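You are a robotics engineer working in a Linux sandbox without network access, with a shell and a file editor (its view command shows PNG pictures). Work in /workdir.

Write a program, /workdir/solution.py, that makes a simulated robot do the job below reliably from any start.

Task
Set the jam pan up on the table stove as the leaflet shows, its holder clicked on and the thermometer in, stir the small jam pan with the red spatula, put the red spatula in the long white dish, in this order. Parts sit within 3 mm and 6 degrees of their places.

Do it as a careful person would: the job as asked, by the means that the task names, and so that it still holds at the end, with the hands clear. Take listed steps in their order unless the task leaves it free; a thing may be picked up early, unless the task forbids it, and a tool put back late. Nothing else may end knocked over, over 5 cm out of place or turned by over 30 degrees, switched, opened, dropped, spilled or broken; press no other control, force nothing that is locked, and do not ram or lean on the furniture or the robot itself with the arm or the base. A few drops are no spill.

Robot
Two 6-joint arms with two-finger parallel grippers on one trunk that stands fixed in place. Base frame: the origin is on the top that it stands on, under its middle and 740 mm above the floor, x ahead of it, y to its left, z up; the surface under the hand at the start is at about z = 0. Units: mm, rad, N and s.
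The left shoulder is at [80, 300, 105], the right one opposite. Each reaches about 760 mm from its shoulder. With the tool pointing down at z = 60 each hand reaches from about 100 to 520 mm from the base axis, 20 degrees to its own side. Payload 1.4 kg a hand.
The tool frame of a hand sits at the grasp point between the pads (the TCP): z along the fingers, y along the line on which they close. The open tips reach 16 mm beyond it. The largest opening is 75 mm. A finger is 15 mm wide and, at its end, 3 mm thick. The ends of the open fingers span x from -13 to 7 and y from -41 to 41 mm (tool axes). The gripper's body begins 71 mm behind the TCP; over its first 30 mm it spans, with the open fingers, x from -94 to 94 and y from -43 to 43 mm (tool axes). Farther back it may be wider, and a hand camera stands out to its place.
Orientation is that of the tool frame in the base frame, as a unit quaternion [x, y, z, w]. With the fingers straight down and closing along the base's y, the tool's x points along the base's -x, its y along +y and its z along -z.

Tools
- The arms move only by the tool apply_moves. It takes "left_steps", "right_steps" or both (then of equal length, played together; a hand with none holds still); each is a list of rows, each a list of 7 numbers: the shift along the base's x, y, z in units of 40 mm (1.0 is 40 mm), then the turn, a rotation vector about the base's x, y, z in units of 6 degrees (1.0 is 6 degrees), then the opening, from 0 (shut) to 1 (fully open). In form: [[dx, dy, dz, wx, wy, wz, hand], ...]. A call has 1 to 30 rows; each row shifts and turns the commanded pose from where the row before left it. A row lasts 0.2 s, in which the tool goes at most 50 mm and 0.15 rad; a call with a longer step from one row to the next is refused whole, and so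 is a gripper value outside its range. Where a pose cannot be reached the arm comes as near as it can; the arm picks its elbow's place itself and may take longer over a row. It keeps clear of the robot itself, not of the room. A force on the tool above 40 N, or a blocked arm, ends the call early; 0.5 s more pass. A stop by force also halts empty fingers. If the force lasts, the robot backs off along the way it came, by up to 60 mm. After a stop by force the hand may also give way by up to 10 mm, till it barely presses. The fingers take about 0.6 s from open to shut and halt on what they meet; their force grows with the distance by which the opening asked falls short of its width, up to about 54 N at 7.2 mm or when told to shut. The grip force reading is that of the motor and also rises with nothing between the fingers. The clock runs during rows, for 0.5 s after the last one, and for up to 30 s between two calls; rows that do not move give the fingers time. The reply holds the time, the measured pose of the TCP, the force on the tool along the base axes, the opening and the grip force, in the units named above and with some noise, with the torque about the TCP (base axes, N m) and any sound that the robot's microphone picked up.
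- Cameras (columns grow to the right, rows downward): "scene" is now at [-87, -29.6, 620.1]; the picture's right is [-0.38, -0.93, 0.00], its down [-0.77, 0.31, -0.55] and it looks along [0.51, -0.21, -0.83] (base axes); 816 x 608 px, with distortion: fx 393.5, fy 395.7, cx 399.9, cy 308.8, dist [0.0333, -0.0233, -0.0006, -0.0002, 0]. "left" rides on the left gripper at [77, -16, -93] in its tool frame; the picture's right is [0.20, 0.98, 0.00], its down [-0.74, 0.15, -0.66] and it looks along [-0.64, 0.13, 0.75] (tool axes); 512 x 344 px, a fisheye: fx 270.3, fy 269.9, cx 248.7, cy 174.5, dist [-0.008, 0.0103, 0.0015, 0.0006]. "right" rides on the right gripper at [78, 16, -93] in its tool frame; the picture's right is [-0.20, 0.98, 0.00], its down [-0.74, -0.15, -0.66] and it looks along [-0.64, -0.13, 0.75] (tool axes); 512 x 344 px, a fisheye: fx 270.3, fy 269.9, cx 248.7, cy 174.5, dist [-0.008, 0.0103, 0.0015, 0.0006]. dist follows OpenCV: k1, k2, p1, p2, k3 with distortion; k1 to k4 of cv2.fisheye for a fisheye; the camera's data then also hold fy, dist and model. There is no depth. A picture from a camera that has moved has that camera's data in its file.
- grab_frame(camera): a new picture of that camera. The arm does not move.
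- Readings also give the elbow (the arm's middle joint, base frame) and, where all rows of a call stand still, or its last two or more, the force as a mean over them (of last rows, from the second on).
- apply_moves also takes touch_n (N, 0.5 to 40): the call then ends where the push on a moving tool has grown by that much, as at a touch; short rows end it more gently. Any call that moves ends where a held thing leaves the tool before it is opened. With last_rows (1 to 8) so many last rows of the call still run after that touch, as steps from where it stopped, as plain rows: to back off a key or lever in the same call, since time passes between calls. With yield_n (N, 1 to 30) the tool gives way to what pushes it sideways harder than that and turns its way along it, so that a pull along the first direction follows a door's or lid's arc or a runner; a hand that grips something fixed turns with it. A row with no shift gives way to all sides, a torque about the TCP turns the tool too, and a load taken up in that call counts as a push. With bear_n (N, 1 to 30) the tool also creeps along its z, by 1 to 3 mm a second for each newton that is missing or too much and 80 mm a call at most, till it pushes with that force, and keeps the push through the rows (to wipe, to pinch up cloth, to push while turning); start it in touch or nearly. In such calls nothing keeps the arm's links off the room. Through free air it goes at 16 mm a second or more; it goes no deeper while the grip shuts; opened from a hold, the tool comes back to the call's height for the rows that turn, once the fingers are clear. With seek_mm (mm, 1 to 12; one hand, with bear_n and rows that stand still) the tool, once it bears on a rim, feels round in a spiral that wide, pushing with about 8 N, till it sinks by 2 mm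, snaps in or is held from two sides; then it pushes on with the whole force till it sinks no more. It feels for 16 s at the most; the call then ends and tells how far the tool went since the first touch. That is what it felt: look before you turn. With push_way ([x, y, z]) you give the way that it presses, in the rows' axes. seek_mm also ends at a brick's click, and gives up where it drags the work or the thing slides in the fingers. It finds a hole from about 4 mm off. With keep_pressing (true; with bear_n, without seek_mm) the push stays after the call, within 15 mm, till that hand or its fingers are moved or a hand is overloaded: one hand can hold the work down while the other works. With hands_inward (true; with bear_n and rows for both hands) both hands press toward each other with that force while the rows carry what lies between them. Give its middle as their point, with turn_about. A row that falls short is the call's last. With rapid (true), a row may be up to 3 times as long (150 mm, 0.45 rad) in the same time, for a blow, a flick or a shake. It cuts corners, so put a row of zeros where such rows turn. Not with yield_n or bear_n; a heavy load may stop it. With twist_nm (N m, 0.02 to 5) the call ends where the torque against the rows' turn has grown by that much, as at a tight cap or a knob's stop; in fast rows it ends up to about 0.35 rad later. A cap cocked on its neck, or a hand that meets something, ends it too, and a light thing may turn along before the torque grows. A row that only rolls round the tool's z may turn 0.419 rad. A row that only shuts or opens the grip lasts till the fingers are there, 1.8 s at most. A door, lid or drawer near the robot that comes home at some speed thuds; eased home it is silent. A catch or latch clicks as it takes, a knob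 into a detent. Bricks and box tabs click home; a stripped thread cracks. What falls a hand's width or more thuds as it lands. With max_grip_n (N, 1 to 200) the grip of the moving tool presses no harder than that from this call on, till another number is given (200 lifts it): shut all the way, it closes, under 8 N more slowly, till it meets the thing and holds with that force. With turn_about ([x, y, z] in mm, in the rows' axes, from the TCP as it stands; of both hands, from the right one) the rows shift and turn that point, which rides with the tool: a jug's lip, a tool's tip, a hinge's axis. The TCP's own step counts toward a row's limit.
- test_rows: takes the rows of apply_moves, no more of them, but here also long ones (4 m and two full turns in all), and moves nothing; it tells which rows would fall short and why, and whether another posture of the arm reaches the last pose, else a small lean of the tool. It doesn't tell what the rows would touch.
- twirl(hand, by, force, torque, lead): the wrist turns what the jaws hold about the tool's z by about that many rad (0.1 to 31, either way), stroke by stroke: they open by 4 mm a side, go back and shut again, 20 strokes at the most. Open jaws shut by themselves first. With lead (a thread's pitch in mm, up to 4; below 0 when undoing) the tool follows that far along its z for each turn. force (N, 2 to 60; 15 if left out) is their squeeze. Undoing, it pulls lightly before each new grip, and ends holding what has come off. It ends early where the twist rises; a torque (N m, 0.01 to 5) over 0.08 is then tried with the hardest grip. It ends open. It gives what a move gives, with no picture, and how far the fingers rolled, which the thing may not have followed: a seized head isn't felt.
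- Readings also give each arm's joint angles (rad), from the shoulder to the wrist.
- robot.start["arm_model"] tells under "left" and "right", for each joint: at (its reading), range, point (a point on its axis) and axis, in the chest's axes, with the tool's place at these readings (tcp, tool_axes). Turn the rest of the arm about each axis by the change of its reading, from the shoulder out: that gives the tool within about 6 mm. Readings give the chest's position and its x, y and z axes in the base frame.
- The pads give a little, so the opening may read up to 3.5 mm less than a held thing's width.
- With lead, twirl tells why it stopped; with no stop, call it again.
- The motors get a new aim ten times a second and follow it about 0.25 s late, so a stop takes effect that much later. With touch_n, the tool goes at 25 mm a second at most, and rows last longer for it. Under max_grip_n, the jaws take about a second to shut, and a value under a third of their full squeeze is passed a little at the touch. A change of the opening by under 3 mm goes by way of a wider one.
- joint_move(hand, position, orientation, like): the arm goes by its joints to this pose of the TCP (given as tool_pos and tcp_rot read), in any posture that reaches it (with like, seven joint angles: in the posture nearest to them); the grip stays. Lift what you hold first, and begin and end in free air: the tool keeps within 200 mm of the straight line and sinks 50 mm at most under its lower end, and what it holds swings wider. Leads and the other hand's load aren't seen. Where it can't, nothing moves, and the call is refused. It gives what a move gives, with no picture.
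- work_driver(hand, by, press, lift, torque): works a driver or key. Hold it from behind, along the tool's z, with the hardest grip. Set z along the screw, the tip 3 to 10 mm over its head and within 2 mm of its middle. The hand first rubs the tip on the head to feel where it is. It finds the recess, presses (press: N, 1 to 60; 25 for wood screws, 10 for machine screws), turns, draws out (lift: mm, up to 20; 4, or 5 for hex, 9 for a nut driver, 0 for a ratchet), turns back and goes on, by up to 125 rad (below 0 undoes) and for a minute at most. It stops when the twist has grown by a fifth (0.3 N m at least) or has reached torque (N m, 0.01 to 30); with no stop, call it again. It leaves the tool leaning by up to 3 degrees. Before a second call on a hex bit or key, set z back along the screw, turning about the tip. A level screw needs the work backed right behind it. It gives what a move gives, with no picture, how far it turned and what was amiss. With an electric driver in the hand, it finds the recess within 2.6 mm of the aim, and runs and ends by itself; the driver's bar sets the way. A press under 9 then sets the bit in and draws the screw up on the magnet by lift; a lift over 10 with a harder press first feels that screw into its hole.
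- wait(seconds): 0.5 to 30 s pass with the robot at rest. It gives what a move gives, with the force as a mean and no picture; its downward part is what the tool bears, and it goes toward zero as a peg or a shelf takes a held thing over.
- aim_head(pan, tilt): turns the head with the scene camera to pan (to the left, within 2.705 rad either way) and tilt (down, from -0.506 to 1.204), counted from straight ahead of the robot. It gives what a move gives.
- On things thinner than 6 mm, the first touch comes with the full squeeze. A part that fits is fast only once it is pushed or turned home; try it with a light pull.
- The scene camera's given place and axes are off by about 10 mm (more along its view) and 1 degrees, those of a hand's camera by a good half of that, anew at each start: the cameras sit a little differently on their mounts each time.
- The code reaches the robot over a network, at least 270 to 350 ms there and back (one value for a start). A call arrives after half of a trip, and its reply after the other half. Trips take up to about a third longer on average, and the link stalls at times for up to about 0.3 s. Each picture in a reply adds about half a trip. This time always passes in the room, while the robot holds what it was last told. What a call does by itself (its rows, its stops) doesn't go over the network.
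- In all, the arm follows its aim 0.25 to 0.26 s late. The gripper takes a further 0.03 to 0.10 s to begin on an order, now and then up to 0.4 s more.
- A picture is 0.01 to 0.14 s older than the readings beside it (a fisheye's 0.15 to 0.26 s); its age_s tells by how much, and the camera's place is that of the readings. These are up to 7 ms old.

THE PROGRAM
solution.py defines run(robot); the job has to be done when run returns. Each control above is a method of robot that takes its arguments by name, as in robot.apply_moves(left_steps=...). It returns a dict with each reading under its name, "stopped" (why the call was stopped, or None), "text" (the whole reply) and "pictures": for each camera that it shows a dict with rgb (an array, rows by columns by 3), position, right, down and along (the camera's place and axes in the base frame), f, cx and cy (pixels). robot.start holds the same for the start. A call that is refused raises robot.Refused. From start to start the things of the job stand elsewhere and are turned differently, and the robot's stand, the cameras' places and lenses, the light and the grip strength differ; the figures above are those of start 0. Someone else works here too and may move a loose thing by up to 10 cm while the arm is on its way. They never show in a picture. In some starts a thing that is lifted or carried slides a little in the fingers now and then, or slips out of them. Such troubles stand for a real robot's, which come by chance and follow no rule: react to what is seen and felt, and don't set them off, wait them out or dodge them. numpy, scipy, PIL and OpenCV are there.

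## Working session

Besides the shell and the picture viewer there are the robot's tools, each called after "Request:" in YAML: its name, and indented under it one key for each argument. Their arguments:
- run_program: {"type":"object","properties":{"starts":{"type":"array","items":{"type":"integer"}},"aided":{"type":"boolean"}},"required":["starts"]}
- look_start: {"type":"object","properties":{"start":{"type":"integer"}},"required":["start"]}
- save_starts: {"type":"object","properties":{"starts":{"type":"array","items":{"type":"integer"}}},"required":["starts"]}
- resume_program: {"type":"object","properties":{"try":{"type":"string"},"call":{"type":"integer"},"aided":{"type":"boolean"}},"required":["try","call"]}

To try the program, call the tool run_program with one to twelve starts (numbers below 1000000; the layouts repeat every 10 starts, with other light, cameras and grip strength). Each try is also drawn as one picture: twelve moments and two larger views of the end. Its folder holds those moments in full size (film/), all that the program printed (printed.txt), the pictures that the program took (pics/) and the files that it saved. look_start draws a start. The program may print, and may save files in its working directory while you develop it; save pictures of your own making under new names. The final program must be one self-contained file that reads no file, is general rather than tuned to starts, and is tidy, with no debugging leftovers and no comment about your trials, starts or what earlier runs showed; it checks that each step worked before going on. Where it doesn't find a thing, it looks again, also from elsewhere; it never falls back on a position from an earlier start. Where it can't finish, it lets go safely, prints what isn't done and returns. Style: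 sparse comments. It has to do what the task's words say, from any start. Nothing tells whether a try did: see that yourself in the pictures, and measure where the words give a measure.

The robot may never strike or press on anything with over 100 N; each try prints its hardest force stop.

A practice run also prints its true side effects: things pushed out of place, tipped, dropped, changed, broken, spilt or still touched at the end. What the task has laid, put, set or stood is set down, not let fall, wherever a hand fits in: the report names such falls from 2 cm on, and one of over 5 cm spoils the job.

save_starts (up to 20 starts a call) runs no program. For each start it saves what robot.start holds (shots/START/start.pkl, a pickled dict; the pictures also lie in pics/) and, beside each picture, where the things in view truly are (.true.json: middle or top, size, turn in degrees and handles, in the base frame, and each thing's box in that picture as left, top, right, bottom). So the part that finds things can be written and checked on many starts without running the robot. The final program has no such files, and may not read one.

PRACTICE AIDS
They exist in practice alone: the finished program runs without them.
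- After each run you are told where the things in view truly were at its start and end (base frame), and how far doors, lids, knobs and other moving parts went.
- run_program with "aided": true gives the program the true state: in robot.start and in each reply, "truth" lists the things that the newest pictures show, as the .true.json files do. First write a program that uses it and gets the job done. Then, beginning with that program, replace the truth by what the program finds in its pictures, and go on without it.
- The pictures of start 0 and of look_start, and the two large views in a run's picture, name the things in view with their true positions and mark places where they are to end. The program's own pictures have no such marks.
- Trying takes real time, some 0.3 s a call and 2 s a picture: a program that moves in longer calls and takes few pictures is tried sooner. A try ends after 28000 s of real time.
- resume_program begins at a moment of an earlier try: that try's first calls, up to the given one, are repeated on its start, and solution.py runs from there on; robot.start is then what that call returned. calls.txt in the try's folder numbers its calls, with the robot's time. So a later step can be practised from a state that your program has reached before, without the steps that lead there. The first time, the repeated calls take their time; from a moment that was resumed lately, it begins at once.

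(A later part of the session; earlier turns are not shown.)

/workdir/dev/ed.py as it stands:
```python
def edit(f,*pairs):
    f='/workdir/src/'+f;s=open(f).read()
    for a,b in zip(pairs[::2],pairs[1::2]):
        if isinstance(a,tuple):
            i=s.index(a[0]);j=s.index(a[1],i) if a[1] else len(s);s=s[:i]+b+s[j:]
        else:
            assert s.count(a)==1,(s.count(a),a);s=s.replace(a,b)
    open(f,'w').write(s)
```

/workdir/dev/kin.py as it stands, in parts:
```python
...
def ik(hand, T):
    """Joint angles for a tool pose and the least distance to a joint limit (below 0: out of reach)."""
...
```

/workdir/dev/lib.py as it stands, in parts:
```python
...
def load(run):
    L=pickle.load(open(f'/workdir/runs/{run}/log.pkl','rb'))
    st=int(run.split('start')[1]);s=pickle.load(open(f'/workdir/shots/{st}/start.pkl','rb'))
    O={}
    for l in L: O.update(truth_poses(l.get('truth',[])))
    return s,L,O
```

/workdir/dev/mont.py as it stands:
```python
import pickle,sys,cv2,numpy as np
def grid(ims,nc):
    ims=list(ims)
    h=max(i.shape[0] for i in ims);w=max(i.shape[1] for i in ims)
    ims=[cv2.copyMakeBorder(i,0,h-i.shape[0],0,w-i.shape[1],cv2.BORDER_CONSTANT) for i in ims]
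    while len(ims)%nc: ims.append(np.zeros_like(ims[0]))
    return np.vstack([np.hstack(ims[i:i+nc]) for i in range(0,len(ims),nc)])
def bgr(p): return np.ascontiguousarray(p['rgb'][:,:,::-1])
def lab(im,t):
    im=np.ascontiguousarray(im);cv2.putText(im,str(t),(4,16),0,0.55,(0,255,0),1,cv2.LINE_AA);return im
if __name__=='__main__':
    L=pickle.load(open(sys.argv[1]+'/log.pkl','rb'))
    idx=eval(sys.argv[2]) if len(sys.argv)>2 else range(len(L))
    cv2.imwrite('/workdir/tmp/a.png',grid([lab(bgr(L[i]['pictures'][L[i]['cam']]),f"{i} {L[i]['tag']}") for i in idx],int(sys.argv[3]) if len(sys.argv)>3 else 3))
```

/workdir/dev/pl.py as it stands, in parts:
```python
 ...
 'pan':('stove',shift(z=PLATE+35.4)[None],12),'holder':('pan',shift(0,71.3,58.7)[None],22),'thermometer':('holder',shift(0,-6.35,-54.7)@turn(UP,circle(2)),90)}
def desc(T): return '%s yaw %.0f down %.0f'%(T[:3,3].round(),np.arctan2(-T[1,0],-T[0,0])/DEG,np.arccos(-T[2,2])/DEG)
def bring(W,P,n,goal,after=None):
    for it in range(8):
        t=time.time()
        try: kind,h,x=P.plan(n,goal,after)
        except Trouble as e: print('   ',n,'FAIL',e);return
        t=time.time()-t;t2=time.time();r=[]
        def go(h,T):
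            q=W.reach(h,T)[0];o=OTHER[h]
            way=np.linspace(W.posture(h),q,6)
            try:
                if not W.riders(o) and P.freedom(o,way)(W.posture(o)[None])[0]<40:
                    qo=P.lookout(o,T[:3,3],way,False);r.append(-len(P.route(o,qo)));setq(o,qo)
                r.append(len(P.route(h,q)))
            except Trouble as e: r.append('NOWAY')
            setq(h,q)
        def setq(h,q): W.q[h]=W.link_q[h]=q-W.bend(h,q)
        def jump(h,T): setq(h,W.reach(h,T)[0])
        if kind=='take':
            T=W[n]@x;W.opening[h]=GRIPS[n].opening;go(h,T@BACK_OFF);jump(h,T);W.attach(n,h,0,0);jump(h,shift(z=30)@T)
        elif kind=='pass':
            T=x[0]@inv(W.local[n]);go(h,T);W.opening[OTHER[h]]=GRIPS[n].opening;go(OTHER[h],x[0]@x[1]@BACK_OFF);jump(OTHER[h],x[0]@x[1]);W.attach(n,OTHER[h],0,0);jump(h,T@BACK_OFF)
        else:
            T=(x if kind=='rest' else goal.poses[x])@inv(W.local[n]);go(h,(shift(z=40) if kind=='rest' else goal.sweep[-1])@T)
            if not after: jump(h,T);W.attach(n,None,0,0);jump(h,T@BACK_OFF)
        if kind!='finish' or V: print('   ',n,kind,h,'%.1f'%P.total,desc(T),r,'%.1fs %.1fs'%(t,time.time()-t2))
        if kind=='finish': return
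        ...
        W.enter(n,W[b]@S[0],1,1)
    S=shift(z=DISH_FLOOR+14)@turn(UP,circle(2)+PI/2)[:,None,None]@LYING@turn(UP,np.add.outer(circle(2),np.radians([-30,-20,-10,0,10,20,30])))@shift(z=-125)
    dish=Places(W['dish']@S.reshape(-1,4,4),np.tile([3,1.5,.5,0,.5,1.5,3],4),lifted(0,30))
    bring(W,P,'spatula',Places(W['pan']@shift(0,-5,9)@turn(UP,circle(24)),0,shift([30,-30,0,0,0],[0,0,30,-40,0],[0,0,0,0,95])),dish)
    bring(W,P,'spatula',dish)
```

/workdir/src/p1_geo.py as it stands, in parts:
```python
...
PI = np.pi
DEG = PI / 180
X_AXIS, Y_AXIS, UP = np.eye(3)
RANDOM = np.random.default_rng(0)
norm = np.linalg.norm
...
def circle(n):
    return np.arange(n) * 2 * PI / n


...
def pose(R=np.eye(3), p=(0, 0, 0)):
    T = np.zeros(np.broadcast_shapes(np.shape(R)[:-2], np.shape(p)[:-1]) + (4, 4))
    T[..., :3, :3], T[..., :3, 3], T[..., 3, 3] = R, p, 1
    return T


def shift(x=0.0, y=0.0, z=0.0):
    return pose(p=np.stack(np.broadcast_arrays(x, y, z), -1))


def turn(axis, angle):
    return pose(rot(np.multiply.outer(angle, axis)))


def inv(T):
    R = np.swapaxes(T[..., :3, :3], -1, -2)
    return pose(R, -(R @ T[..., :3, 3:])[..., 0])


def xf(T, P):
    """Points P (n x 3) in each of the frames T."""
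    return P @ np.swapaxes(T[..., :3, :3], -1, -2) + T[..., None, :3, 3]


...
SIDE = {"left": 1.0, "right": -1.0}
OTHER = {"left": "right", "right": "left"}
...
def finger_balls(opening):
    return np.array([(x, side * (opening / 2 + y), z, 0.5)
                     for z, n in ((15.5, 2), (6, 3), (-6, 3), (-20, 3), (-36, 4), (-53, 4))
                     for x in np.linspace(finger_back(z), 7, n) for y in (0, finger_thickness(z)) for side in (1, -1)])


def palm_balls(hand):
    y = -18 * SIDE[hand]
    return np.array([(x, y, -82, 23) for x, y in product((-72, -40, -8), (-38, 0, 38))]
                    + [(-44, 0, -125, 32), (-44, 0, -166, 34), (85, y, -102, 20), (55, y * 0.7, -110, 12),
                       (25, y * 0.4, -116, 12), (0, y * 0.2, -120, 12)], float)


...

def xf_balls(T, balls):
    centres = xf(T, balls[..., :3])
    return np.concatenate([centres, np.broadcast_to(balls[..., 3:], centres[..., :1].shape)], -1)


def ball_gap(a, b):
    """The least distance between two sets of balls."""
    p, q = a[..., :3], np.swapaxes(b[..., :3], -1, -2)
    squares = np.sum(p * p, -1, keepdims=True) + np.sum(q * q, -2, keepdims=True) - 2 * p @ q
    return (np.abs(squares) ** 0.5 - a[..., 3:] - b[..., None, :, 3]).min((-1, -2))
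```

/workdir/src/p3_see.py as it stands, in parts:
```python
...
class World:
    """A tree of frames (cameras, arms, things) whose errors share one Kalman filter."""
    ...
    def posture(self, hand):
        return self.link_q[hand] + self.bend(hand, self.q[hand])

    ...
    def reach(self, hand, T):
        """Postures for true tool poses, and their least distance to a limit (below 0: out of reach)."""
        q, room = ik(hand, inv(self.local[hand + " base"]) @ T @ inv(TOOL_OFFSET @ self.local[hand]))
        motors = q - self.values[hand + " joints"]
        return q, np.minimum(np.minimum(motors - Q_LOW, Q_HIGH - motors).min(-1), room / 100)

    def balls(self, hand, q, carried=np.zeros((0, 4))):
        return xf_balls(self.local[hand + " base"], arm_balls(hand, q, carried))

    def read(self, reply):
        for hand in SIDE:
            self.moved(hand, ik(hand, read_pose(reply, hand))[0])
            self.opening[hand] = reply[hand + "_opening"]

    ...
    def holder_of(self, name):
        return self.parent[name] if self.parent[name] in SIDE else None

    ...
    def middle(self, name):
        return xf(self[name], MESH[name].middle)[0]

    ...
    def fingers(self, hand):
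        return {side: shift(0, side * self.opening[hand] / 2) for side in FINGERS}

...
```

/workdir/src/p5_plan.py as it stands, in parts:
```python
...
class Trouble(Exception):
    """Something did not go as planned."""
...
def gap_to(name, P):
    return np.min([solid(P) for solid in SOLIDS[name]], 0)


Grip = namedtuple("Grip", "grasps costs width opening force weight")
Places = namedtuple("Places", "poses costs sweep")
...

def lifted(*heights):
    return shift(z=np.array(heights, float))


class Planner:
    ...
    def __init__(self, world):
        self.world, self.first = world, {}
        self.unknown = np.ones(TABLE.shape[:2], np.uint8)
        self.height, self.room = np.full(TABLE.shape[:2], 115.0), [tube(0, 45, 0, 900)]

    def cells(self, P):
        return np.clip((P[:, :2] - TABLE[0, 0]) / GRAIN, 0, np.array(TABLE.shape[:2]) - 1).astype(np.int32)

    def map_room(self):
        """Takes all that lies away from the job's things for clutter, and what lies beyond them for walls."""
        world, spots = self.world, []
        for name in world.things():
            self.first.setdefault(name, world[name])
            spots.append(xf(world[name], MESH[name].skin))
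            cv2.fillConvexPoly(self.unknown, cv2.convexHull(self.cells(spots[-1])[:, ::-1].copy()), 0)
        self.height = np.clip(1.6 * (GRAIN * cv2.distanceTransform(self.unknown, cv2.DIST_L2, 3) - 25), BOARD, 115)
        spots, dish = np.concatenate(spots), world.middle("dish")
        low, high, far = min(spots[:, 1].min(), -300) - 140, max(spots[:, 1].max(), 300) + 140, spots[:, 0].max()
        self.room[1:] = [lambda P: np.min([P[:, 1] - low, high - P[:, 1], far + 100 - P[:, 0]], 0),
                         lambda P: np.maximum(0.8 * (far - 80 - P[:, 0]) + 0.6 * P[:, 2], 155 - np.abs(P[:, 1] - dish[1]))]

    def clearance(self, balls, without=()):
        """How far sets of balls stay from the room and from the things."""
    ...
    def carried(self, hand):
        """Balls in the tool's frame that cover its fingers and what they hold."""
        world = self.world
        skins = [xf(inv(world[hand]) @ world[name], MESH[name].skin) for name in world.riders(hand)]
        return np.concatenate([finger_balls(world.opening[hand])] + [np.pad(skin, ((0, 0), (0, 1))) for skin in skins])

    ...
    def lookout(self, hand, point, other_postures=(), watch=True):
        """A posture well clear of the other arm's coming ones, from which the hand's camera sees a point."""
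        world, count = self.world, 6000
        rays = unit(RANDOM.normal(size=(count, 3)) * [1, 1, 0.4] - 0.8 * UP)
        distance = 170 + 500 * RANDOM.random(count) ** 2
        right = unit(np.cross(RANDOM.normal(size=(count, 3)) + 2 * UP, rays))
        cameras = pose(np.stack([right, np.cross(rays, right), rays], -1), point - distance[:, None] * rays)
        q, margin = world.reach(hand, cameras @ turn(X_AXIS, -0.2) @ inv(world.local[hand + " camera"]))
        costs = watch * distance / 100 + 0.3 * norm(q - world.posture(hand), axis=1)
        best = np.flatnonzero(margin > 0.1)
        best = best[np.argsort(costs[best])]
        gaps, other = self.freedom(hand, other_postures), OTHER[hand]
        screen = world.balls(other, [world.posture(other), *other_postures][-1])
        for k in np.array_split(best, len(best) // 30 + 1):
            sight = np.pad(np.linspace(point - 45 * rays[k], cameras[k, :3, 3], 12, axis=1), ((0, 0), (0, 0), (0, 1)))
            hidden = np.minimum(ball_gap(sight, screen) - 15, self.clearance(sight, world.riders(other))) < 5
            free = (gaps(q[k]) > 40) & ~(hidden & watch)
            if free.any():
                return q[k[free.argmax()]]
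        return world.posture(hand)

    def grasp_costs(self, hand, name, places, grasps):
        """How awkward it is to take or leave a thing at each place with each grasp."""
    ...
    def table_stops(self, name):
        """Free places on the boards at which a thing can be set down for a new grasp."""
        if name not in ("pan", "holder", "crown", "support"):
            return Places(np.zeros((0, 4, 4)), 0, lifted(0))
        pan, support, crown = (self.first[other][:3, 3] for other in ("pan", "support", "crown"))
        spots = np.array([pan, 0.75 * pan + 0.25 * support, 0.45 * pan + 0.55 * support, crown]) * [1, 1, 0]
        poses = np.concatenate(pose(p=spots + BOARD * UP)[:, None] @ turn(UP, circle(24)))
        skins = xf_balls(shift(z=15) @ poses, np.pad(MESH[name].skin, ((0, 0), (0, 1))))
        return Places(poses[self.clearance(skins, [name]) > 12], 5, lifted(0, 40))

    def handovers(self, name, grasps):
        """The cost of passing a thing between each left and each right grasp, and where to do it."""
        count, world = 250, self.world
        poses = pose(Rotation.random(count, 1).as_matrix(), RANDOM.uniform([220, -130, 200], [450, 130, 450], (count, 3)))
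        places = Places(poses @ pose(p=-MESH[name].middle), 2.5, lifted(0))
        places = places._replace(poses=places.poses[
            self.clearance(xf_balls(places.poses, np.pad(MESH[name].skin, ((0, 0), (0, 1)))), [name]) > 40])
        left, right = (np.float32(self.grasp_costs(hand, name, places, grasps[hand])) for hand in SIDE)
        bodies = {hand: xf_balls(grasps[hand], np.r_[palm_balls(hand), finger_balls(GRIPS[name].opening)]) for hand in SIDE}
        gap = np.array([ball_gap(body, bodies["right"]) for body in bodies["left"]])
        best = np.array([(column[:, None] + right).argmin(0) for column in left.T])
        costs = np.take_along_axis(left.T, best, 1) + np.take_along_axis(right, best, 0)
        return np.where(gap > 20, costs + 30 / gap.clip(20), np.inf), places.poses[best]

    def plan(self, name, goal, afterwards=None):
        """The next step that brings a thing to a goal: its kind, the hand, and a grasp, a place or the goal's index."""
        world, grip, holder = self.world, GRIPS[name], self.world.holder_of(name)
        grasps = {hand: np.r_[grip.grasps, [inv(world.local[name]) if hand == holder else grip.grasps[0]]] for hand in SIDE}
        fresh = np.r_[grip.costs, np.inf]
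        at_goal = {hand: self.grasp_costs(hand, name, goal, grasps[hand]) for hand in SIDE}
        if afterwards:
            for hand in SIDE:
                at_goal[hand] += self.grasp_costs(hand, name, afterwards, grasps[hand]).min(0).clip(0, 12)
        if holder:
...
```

```bash
cd /workdir/dev; cat > t.py <<'E'
from ed import edit
edit('p5_plan.py',
('Grip = namedtuple','def lifted'),'''Grip = namedtuple("Grip", "grasps costs widths opening force weight")
Places = namedtuple("Places", "poses costs sweep")
BACK_OFF = shift(z=-45)


def make_grip(name, force, weight, *kinds):
    """Tool poses on a thing. Each kind has spots (y along the closing line, z toward the upright hand),
    tilts in degrees, depths of the fingertips below the spot, and the width between the fingers."""
    grasps, costs, widths = map(np.array, zip(*[
        (spot @ turn(UP, flip) @ turn(Y_AXIS, PI - tilt) @ shift(depth / 7, 0, depth - 15),
         1.5 * np.sin(tilt) ** 2 + 2 * (depth != depths[0]) + rank, width)
        for rank, (spots, tilts, depths, width) in enumerate(kinds)
        for spot, flip, tilt, depth in product(spots, circle(2), np.radians(tilts), depths)]))
    palm = xf_balls(grasps, np.r_[palm_balls("left"), palm_balls("right")])
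    free = (gap_to(name, palm[..., :3]) - palm[..., 3]).min(1) > 4
    return Grip(grasps[free], costs[free], widths[free], min(widths.max() + 20, 75), force, weight)


ACROSS, FLAT = turn(UP, PI / 2), turn(Y_AXIS, PI / 2)
GRIPS = {name: make_grip(name, *rest) for name, *rest in (
    ("crown", 25, 0, (turn(UP, np.radians(range(30, 151, 15))) @ shift(z=10), [-15, 0, 15, 28], [6], 57.6)),
    ("lid", 25, 0, (turn(UP, circle(12)[:6]) @ shift(z=12), [0, 14, 26], [3.5], 52.8)),
    ("support", 200, 1.5, (turn(UP, circle(4)) @ shift(54, 0, 32), [-15, 0, 15, 30], [13], 5.8)),
    ("pan", 200, 5, (turn(UP, np.radians([-38, 38, *range(135, 226, 15)])) @ shift(0, 76, 62) @ turn(X_AXIS, -2 * DEG),
                     [0, 10, 20, 30], [15], 3.1)),
    ("holder", 200, 0, ([shift(0, -5.5, 24) @ ACROSS], range(-20, 41, 10), [4], 35.8),
     ([shift(z=20)], [10, 20, 30], [14], 27.7)),
    ("thermometer", 25, 0, (shift(z=[75, 120, 187]) @ ACROSS @ FLAT, range(0, 360, 15), [10, 3], 28),
     (shift(z=[120, 187]) @ FLAT, range(0, 360, 15), [14], 8)),
    ("spatula", 200, 0, (shift(z=[130, 230]) @ ACROSS @ FLAT, range(0, 360, 15), [10, 3], 18.4),
     (shift(z=[130, 230]) @ FLAT, range(0, 360, 15), [14], 8.2)))}


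''',
('        self.height = np.clip(1.6','        low, high, far'),'''        spots, dish = np.concatenate(spots), world.middle("dish")
        self.unknown[TABLE[..., 0] < spots[:, 0].min() + 30] = 0
        self.height = np.clip(1.6 * (GRAIN * cv2.distanceTransform(self.unknown, cv2.DIST_L2, 3) - 25), BOARD, 115)
        cv2.fillConvexPoly(self.height, self.footprint("dish"), 0)
''',
'cv2.convexHull(self.cells(spots[-1])[:, ::-1].copy())','self.footprint(name)',
'    def map_room(self):','''    def footprint(self, name):
        return cv2.convexHull(self.cells(xf(self.world[name], MESH[name].skin))[:, ::-1].copy())

    def map_room(self):''',
'self.world, self.first = world, {}','self.world, self.first, self.meetings = world, {}, {}',
('    def handovers',None),'''    def handovers(self, name):
        """The cost of passing a thing between each left and each right grasp, and where to do it."""
        if name not in self.meetings:
            count, grip = 400, GRIPS[name]
            poses = pose(Rotation.from_quat(RANDOM.normal(size=(count, 4))).as_matrix(),
                         RANDOM.uniform([220, -130, 180], [450, 130, 400], (count, 3))) @ pose(p=-MESH[name].middle)
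            places = Places(poses[self.clearance(xf_balls(poses, dots(MESH[name].skin)), [name]) > 40], 2, lifted(0))
            left, right = (np.float32(self.grasp_costs(hand, name, places, grip.grasps)) for hand in SIDE)
            bodies = [xf_balls(grip.grasps, np.r_[palm_balls(hand), finger_balls(grip.opening)[::3]]) for hand in SIDE]
            gap = np.array([ball_gap(body, bodies[1]) for body in bodies[0]])
            best = np.array([(column[:, None] + right).argmin(0) for column in left.T])
            costs = np.take_along_axis(left.T, best, 1) + np.take_along_axis(right, best, 0)
            self.meetings[name] = np.where(gap > 25, costs + 40 / gap.clip(25), np.inf), places.poses[best]
        return self.meetings[name]

    def plan(self, name, goal, afterwards=None):
        """The next step that brings a thing to a goal: its kind, the hand, and a grasp, a place or the goal's index."""
        world, grip, holder = self.world, GRIPS[name], self.world.holder_of(name)
        grasps, entry, steps = {hand: grip.grasps.copy() for hand in SIDE}, {}, {}
        held = norm((grip.grasps - inv(world.local[name])) * [1, 1, 1, 0.02], axis=(1, 2)).argmin()
        for hand in SIDE:
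            entry[hand] = np.full(len(grip.grasps), np.inf)
            if hand == holder:
                entry[hand][held], grasps[hand][held] = 0, inv(world.local[name])
            elif not holder:
                way = norm(world.reach(hand, world[name] @ grip.grasps @ BACK_OFF)[0] - world.posture(hand), axis=1)
                here = Places(world[name][None], 0, lifted(0, 30))
                entry[hand] = self.grasp_costs(hand, name, here, grip.grasps)[0] + grip.costs + way.clip(0, 0.5)
            steps[hand] = {"finish": self.grasp_costs(hand, name, goal, grasps[hand])}
            if afterwards:
                steps[hand]["finish"] += self.grasp_costs(hand, name, afterwards, grasps[hand]).min(0).clip(0, 15)

        def remaining(hand):
            return np.min([costs.min(0, initial=np.inf) for costs in steps[hand].values()], 0)

        if min((entry[hand] + remaining(hand)).min() for hand in SIDE) > 8:
            stops = self.table_stops(name)
            at_stop = {hand: self.grasp_costs(hand, name, stops, grasps[hand]) for hand in SIDE}
            for _ in range(2):
                onward = {hand: remaining(hand) + grip.costs for hand in SIDE}
                from_stop = np.min([(at_stop[hand] + onward[hand]).min(1) for hand in SIDE], 0)
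                for hand in SIDE:
                    steps[hand]["rest"] = at_stop[hand] + from_stop[:, None]
                    if name in ("thermometer", "spatula"):
                        passing = self.handovers(name)[0]
                        steps[hand]["pass"] = (passing.T if hand == "left" else passing) + onward[OTHER[hand]][:, None]
        hand = min(SIDE, key=lambda hand: (entry[hand] + remaining(hand)).min())
        totals = entry[hand] + remaining(hand)
        self.total = totals.min()
        if np.isinf(totals.min()):
            raise Trouble(f"no grasp brings the {name} to its place")
        if not holder:
            return "take", hand, totals.argmin(), None
        kind = min(steps[hand], key=lambda kind: steps[hand][kind][:, held].min(initial=np.inf))
        k = steps[hand][kind][:, held].argmin()
        if kind == "pass":
            return kind, hand, k, self.handovers(name)[1][(held, k) if hand == "left" else (k, held)]
        return kind, hand, k, (stops if kind == "rest" else goal).poses[k]


''',
'np.pad(skin, ((0, 0), (0, 1)))','dots(skin)',
'np.pad(np.linspace(point - 45 * rays[k], cameras[k, :3, 3], 12, axis=1), ((0, 0), (0, 0), (0, 1)))','dots(np.linspace(point - 45 * rays[k], cameras[k, :3, 3], 12, axis=1))',
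'np.pad(MESH[name].skin, ((0, 0), (0, 1)))','dots(MESH[name].skin)',
'''its kind, the hand, and a grasp, a place or the goal's index."""''','''its kind, the hand, the index of its grasp or place, and the place."""''')
edit('p1_geo.py','def xf_balls','''def dots(P):
    return np.concatenate([P, 0 * P[..., :1]], -1)


def xf_balls''')
s=open('pl.py').read()
s=s.replace("kind,h,x=P","kind,h,k,x=P").replace("T=W[n]@x;","T=W[n]@GRIPS[n].grasps[k];").replace("x[0]@x[1]","x@GRIPS[n].grasps[k]").replace("x[0]@inv","x@inv").replace("(x if kind=='rest' else goal.poses[x])","x")
s=s.replace("desc(T),r,","desc(T),r,GRIPS[n].widths[k] if kind in('take','pass') else k,")
i=s.index("    S=shift(z=DISH");j=s.index("    bring(W,P,'spatula',Places(W['pan']")
s=s[:i]+'''    S=np.array([turn(UP,w)@turn(X_AXIS,p*DEG)@LYING@turn(UP,f+r*DEG)@shift(z=-125) for w,p,f,r in product((PI/2,-PI/2),(2,4),(0,PI),range(-30,31,10))])
    h=DISH_FLOOR+1.5-xf(S,MESH['spatula'].corners)[...,2].min(1)
    dish=Places(W['dish']@shift(z=h)@S,.15*(h-10),lifted(0,30))
'''+s[j:]
open('pl.py','w').write(s.replace('[0,8]','[0,12]').replace('-T[2,2])','-T[2,2]*.99999)'))
E
python t.py; (python pl.py "range(5)" v > o1 2>&1 &  python pl.py "range(5,10)" v > o2 2>&1; wait); cat o1 o2 | grep -v -e crown -e lid -e support
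```

```text
0 99
    pan take right 7.6 [403.  34.  71.] yaw 120 down 30 [2] 3.1 0.0s 0.0s
    pan finish right 5.2 [ 381. -207.  152.] yaw -50 down 30 [3] 0 0.0s 0.8s
    holder take right 16.4 [ 239. -511.   59.] yaw 2 down 4 [3] 35.8 0.1s 0.4s
    holder rest right 15.4 [ 358. -504.   45.] yaw -135 down 0 [2] 57 0.1s 0.1s
    holder take right 5.3 [ 355. -507.   44.] yaw 45 down 20 [1] 35.8 0.0s 0.0s
    holder finish right 4.0 [ 254. -267.  184.] yaw 9 down 20 [2] 0 0.0s 0.3s
    thermometer take right 15.5 [ 335. -688.   39.] yaw -178 down 30 [2] 28 2.2s 0.1s
    thermometer pass right 11.0 [ 427. -150.  205.] yaw -75 down 84 [3, 1] 8 0.0s 0.7s
    thermometer finish left 0.4 [ 259. -265.  280.] yaw 24 down 90 [-1, 4] 0 0.0s 1.2s
    spatula take right 21.7 [ 459. -598.   30.] yaw 2 down 29 [-1, 3] 18.4 1.9s 1.7s
    spatula pass right 19.4 [392. -42. 144.] yaw -63 down 38 [-1, 3, 1] 18.4 0.5s 4.5s
    spatula pass left 12.6 [440. -38. 296.] yaw -168 down 88 [-1, 1, 2] 18.4 0.5s 0.1s
    spatula finish right 5.3 [ 323. -255.  329.] yaw 9 down 90 [-4, 2] 11 0.5s 0.9s
    spatula finish right 3.8 [ 592. -527.   38.] yaw 90 down 30 [3] 14 0.3s 0.5s
1 166
    pan take left 1.5 [412. 421.  71.] yaw 61 down 30 [2] 3.1 0.0s 0.1s
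    pan finish left 0.4 [323.  94. 152.] yaw -43 down 30 [2] 0 0.0s 0.4s
    holder take right 14.2 [ 230. -215.   58.] yaw 3 down 14 [-1, 1] 35.8 0.2s 0.1s
    holder rest right 13.2 [ 341. -205.   45.] yaw -45 down 10 [1] 87 0.2s 0.0s
    holder take left 3.1 [ 337. -202.   42.] yaw -45 down 40 [-1, 2] 35.8 0.0s 0.5s
    holder finish left 1.4 [257. -18. 182.] yaw -104 down 40 [4] 0 0.0s 0.6s
    thermometer take right 9.5 [ 330. -392.   31.] yaw 3 down 45 [-1, 2] 28 2.3s 0.2s
    thermometer pass right 7.0 [413. -50. 247.] yaw 135 down 90 [-1, 2, 1] 28 0.0s 0.2s
    thermometer finish left 0.9 [257. -20. 282.] yaw -104 down 75 [-2, 2] 0 0.0s 0.2s
    spatula take right 5.6 [ 455. -300.   32.] yaw 3 down 1 [-1, 1] 18.4 0.7s 0.1s
    spatula finish right 3.7 [268.  40. 329.] yaw 31 down 90 [3] 9 0.7s 0.5s
    spatula finish right 3.0 [ 593. -227.   34.] yaw 90 down 20 [4] 15 0.3s 0.7s
2 170
    pan take right 1.7 [379.  63.  71.] yaw 104 down 30 [1] 3.1 0.0s 0.0s
    pan finish right 0.4 [ 300. -198.  152.] yaw 6 down 30 [2] 0 0.0s 0.1s
    holder take right 14.9 [ 244. -508.   58.] yaw 1 down 14 [3] 35.8 0.2s 1.5s
    holder rest right 14.0 [ 359. -499.   45.] yaw -75 down 10 [2] 85 0.2s 0.2s
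    holder take right 3.9 [ 358. -508.   30.] yaw 15 down 30 [2] 27.7 0.0s 0.2s
    holder finish right 0.6 [ 294. -344.  170.] yaw -10 down 30 [2] 0 0.0s 0.4s
    thermometer take right 17.5 [ 340. -687.   32.] yaw 1 down 30 [2] 28 2.3s 0.2s
    thermometer pass right 15.5 [366. -73. 357.] yaw -33 down 81 [1, 1] 8 0.0s 0.0s
    thermometer pass left 8.3 [356. -36. 309.] yaw -173 down 71 [-1, 1, 2] 8 0.0s 0.5s
    thermometer finish right 0.9 [ 296. -338.  281.] yaw -10 down 60 [-2, 2] 0 0.0s 0.3s
    spatula take right 24.3 [ 365. -601.   33.] yaw 1 down 14 [3] 18.4 2.2s 0.4s
    spatula pass right 22.7 [318.  56. 216.] yaw -3 down 59 [-1, 2, 1] 8.2 0.5s 3.9s
    spatula finish left 15.5 [ 310. -269.  328.] yaw 110 down 105 [-1, 4] 8 0.5s 5.7s
    spatula pass left 12.4 [398. 117. 427.] yaw 51 down 79 [-1, 4, 3] 18.4 0.3s 7.2s
    spatula finish right 4.2 [ 590. -628.   31.] yaw -106 down 43 [-1, 3] 34 0.3s 0.6s
3 174
    pan take left 1.5 [407. 424.  71.] yaw 60 down 30 [2] 3.1 0.0s 0.1s
    pan finish left 0.4 [297. 101. 152.] yaw -35 down 30 [3] 0 0.0s 0.3s
    holder take right 4.6 [ 247. -202.   44.] yaw 92 down 30 [-1, 1] 27.7 0.0s 0.1s
    holder finish right 2.1 [244. -33. 170.] yaw -6 down 30 [2] 0 0.0s 0.3s
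    thermometer take right 8.9 [ 331. -380.   32.] yaw 0 down 30 [2] 28 2.7s 0.5s
    thermometer pass right 7.0 [453. -86. 360.] yaw 136 down 115 [1, 1] 28 0.0s 0.0s
    thermometer finish left 1.0 [247. -22. 283.] yaw -96 down 60 [-2, 2] 0 0.0s 0.7s
    spatula take right 5.6 [ 458. -295.   32.] yaw 0 down 1 [-1, 1] 18.4 0.8s 0.1s
    spatula finish right 3.6 [250.  40. 329.] yaw 39 down 90 [-1, 2] 9 0.8s 1.5s
    spatula finish right 3.0 [ 593. -227.   34.] yaw 90 down 20 [-1, 3] 15 0.4s 0.6s
4 -75
    pan take right 2.8 [412. 121.  71.] yaw 61 down 30 [2] 3.1 0.0s 0.1s
    pan finish right 0.8 [ 315. -223.  152.] yaw 76 down 30 [2] 0 0.0s 0.1s
    holder take right 2.3 [ 242. -505.   56.] yaw 1 down 34 [2] 35.8 0.0s 0.2s
    holder finish right 1.1 [ 447. -225.  183.] yaw 15 down 30 [2] 0 0.0s 0.4s
    thermometer take right 10.0 [ 340. -685.   31.] yaw 1 down 45 [2] 28 2.6s 0.1s
    thermometer pass right 7.7 [401. -62. 358.] yaw -2 down 66 [1, 1] 8 0.0s 0.0s
    thermometer finish left 1.1 [ 451. -223.  213.] yaw -93 down 90 [-2, 1] 0 0.0s 0.1s
    spatula take right 19.4 [ 465. -597.   30.] yaw 1 down 29 [-3, 1] 18.4 2.0s 0.3s
    spatula pass right 17.2 [248. -69. 441.] yaw -152 down 107 [-1, 2, 2] 18.4 0.7s 0.7s
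    spatula pass left 10.3 [281. -88. 352.] yaw 176 down 87 [-2, 1, 1] 18.4 0.6s 0.1s
    spatula finish right 4.2 [ 379. -242.  329.] yaw 173 down 90 [-1, 1] 23 0.6s 0.1s
    spatula finish right 3.8 [ 592. -527.   38.] yaw 90 down 30 [3] 14 0.3s 0.4s
5 92
    pan take left 2.0 [400. 378.  71.] yaw 89 down 30 [2] 3.1 0.0s 0.1s
    pan finish left 0.6 [344.  60. 152.] yaw -87 down 30 [3] 0 0.0s 0.3s
    holder take right 14.9 [ 229. -206.   58.] yaw 2 down 14 [-1, 1] 35.8 0.2s 0.1s
    holder rest right 13.9 [ 342. -210.   45.] yaw 60 down 10 [1] 94 0.2s 0.0s
    holder take right 3.9 [ 344. -202.   30.] yaw -30 down 30 [1] 27.7 0.0s 0.0s
    holder finish right 0.6 [197.  51. 170.] yaw 92 down 30 [-1, 3] 0 0.0s 1.0s
    thermometer take right 14.1 [ 442. -378.   32.] yaw 2 down 15 [2] 28 2.1s 0.2s
    thermometer pass right 12.6 [361.  93. 371.] yaw -23 down 105 [-1, 3, 2] 28 0.0s 0.5s
    thermometer pass left 6.3 [408.  11. 370.] yaw -76 down 76 [-1, 1, 1] 8 0.0s 0.1s
    thermometer finish right 0.3 [203.  52. 281.] yaw 92 down 75 [-1, 2] 0 0.0s 0.2s
    spatula take right 5.1 [ 451. -293.   31.] yaw 2 down 14 [2] 18.4 0.8s 0.3s
    spatula finish right 3.4 [273.  52. 327.] yaw -88 down 105 [-1, 2] 18 0.7s 0.5s
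    spatula finish right 2.8 [ 593. -228.   34.] yaw 95 down 27 [3] 15 0.3s 0.5s
6 -81
    pan take right 2.9 [412. 121.  71.] yaw 61 down 30 [2] 3.1 0.0s 0.1s
    pan finish right 0.9 [ 319. -253.  152.] yaw 70 down 30 [2] 0 0.0s 0.2s
    holder take right 2.3 [ 236. -493.   56.] yaw -2 down 34 [2] 35.8 0.0s 0.1s
    holder finish right 1.1 [ 450. -269.  183.] yaw 9 down 30 [2] 0 0.0s 0.4s
    thermometer take right 15.1 [ 327. -675.   32.] yaw -2 down 30 [2] 28 2.4s 0.3s
    thermometer pass right 13.2 [350.   3. 321.] yaw -12 down 58 [2, 1] 8 0.0s 0.1s
    thermometer pass left 6.1 [394.   8. 370.] yaw -119 down 70 [-1, 1, 2] 28 0.0s 0.2s
    thermometer finish right 0.3 [ 450. -269.  282.] yaw 9 down 75 [-1, 2] 0 0.0s 0.1s
    spatula take right 18.2 [ 456. -595.   31.] yaw -2 down 14 [2] 18.4 2.2s 0.3s
    spatula finish right 15.4 [ 382. -280.  327.] yaw -171 down 105 [2] 0 0.6s 0.3s
    spatula pass right 15.1 [211.  61. 340.] yaw -169 down 107 [2, 2] 18.4 0.3s 0.2s
    spatula pass left 9.0 [319.   3. 354.] yaw 26 down 109 [-2, 1, 2] 18.4 0.3s 0.3s
    spatula finish right 3.3 [ 593. -523.   38.] yaw -98 down 32 [-1, 3] 14 0.3s 2.6s
7 99
    pan take right 3.0 [530. -10.  71.] yaw 33 down 30 [1] 3.1 0.0s 0.0s
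    pan finish right 0.5 [ 349. -326.  152.] yaw -44 down 30 [2] 0 0.0s 0.1s
    holder take right 15.5 [ 236. -495.   59.] yaw -5 down 4 [2] 35.8 0.1s 0.3s
    holder rest right 14.6 [ 354. -503.   45.] yaw -135 down 0 [2] 57 0.1s 0.1s
    holder take right 4.4 [ 350. -506.   44.] yaw 45 down 20 [2] 35.8 0.0s 0.1s
    holder finish right 3.1 [ 333. -283.  184.] yaw 9 down 20 [2] 0 0.0s 0.3s
    thermometer take right 15.4 [ 421. -693.   32.] yaw -5 down 30 [2] 28 2.5s 0.1s
    thermometer pass right 13.0 [391. -24. 294.] yaw -51 down 107 [2, 1] 28 0.0s 0.8s
    thermometer pass left 6.0 [391. -27. 386.] yaw -162 down 110 [-1, 1, 3] 28 0.0s 0.3s
    thermometer finish right 0.4 [ 333. -283.  283.] yaw 9 down 60 [-2, 1] 0 0.0s 0.4s
    spatula take right 19.0 [ 444. -610.   31.] yaw -5 down 14 [2] 18.4 1.9s 0.3s
    spatula pass right 16.3 [422. -33. 244.] yaw -42 down 47 [2, 4] 18.4 0.5s 6.9s
    spatula pass left 10.4 [354.  14. 300.] yaw -172 down 99 [-1, 1, 2] 18.4 0.6s 0.1s
    spatula finish right 4.9 [ 402. -271.  329.] yaw -22 down 90 [-2, 2] 11 0.5s 0.5s
    spatula finish right 3.8 [ 593. -527.   38.] yaw 90 down 30 [3] 14 0.3s 0.4s
8 15
    pan take left 12.7 [511. 127.  71.] yaw -52 down 30 [-1, 1] 3.1 0.2s 0.1s
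    pan rest left 11.5 [420. 149.  71.] yaw 24 down 30 [1] 23 0.2s 0.0s
    pan take right 1.7 [430.   7.  71.] yaw -16 down 30 [-1, 1] 3.1 0.0s 0.1s
    pan finish right 0.4 [ 321. -332.  152.] yaw 14 down 30 [2] 0 0.0s 0.2s
    holder take right 3.2 [ 257. -493.   44.] yaw -91 down 20 [3] 27.7 0.0s 0.3s
    holder finish right 0.9 [ 283. -190.  170.] yaw 15 down 20 [3] 0 0.0s 1.2s
    thermometer take right 12.5 [ 343. -675.   32.] yaw 0 down 15 [2] 28 2.2s 0.3s
    thermometer pass right 10.7 [439. -57. 268.] yaw 113 down 78 [2, 3] 28 0.0s 0.5s
    thermometer finish left 0.6 [ 285. -190.  282.] yaw -75 down 75 [-1, 3] 0 0.0s 0.7s
    spatula take right 21.3 [ 467. -590.   31.] yaw 0 down 14 [-1, 2] 18.4 1.8s 0.1s
    spatula finish right 16.5 [ 301. -265.  327.] yaw -150 down 105 [2] 19 0.5s 0.1s
    spatula pass right 15.8 [ 400. -129.  457.] yaw -86 down 101 [-1, 2, 2] 8.2 0.3s 0.2s
    spatula pass left 9.0 [ 380. -106.  362.] yaw -1 down 87 [-2, 1, 1] 18.4 0.2s 0.1s
    spatula finish right 3.8 [ 592. -527.   38.] yaw 90 down 30 [-3, 2] 14 0.3s 0.9s
9 -97
    pan take right 1.9 [399. 113.  71.] yaw 60 down 30 [2] 3.1 0.0s 0.1s
    pan finish right 0.4 [ 320. -213.  152.] yaw 54 down 30 [2] 0 0.0s 0.1s
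    holder take right 2.3 [ 244. -495.   56.] yaw -0 down 34 [2] 35.8 0.0s 0.2s
    holder finish right 1.1 [ 441. -264.  183.] yaw -7 down 30 [2] 0 0.0s 0.5s
    thermometer take right 15.6 [ 454. -675.   32.] yaw 0 down 30 [2] 28 2.4s 0.1s
    thermometer pass right 12.6 [370.  65. 378.] yaw -44 down 98 [2, 1] 28 0.0s 1.5s
    thermometer pass left 5.9 [264.  97. 352.] yaw 32 down 98 [-2, 1, 2] 28 0.0s 0.2s
    thermometer finish right 0.7 [ 441. -264.  281.] yaw -10 down 90 [-1, 2] 0 0.0s 0.3s
    spatula take right 18.9 [ 466. -590.   30.] yaw 0 down 29 [2] 18.4 2.1s 0.5s
    spatula pass right 16.6 [409. -43. 357.] yaw -32 down 79 [3, 2] 18.4 0.6s 2.3s
    spatula pass left 10.4 [314. -29. 353.] yaw -169 down 104 [-1, 1, 1] 18.4 0.5s 0.1s
    spatula finish right 4.2 [ 372. -256.  329.] yaw -27 down 90 [-3, 2] 0 0.5s 0.5s
    spatula finish right 3.8 [ 592. -527.   38.] yaw 90 down 30 [2] 14 0.3s 0.3s
```

```bash
cd /workdir/dev; df -h /workdir | tail -1; du -sh ../runs; ls ../runs/007_start1 ../runs/007_start1/pics | head -40; cat ../runs/007_start1/calls.txt | cut -c1-150 | head -8; cat ../runs/007_start1/pics/003*.json | head -c 900; cat > t.py <<'E'
from lib import *
s,L,O=load('007_start1');W=World(s)
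for a,r,z,y,t in [(.5,190,210,.9,.3),(0,170,210,0,.3),(-.35,190,210,-.8,.3),(.5,190,190,.8,.25),(0,170,190,0,.2),(-.4,180,190,-.7,.25),(.2,330,200,.2,.35),(.9,330,200,1,.35)]:
    T=shift(60+r*np.cos(a),300-r*np.sin(a),z)@turn(UP,-y)@turn(Y_AXIS,PI-t)
    q,m=ik('left',T);print(np.degrees(q).round(),m.round(),W.balls('left',q)[:,1].max())
E
python t.py
```

```text
/dev/vda        252G  1.9G   80G   3% /
428M	../runs
../runs/007_start1:
calls.txt
film
film.png
log.pkl
pics
printed.txt
solution.py

../runs/007_start1/pics:
000_left.json
000_left.png
000_right.json
000_right.png
000_scene.json
000_scene.png
003_scene.json
003_scene.png
004_left.json
004_left.png
005_right.json
005_right.png
007_scene.json
007_scene.png
008_left.json
008_left.png
009_right.json
009_right.png
011_scene.json
011_scene.png
012_left.json
012_left.png
013_right.json
013_right.png
015_scene.json
015_scene.png
016_left.json
016_left.png
017_right.json
017_right.png
1 1.3 s apply_moves
2 4.5 s apply_moves
3 4.8 s grab_frame
4 5.3 s grab_frame
5 5.8 s grab_frame
6 8.6 s apply_moves
7 8.9 s grab_frame
8 9.3 s grab_frame
{"position": [-82.6, 10.9, 619.4], "right": [0.1392, -0.9903, 0.0], "down": [-0.8309, -0.1168, -0.544], "along": [0.5387, 0.0758, -0.8391], "f": 425.9, "cx": 399.9, "cy": 308.8, "fy": 428.3, "dist": [0.0333, -0.0233, -0.0006, -0.0002, 0], "model": "radial", "age_s": 0.122}[ 28. -20. 100.  84.  83. -23.] 113.0 331.94261930774
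[ -0. -24. 103.  84.  90.  -0.] 93.0 338.0
[-19. -19. 100.  84.  98.  26.] 114.0 423.58477866463437
[ 29. -19. 104.  81.  86. -17.] 121.0 331.5912687235151
[ -0. -21. 105.  84.  90.  -0.] 110.0 338.0
[-23. -21. 106.  82.  94.  17.] 111.0 431.0316976043488
[11.  6. 81. 73. 90.  0.] 82.0 296.02661338409877
[51.  6. 81. 73. 88. -6.] 82.0 284.395603069777
```

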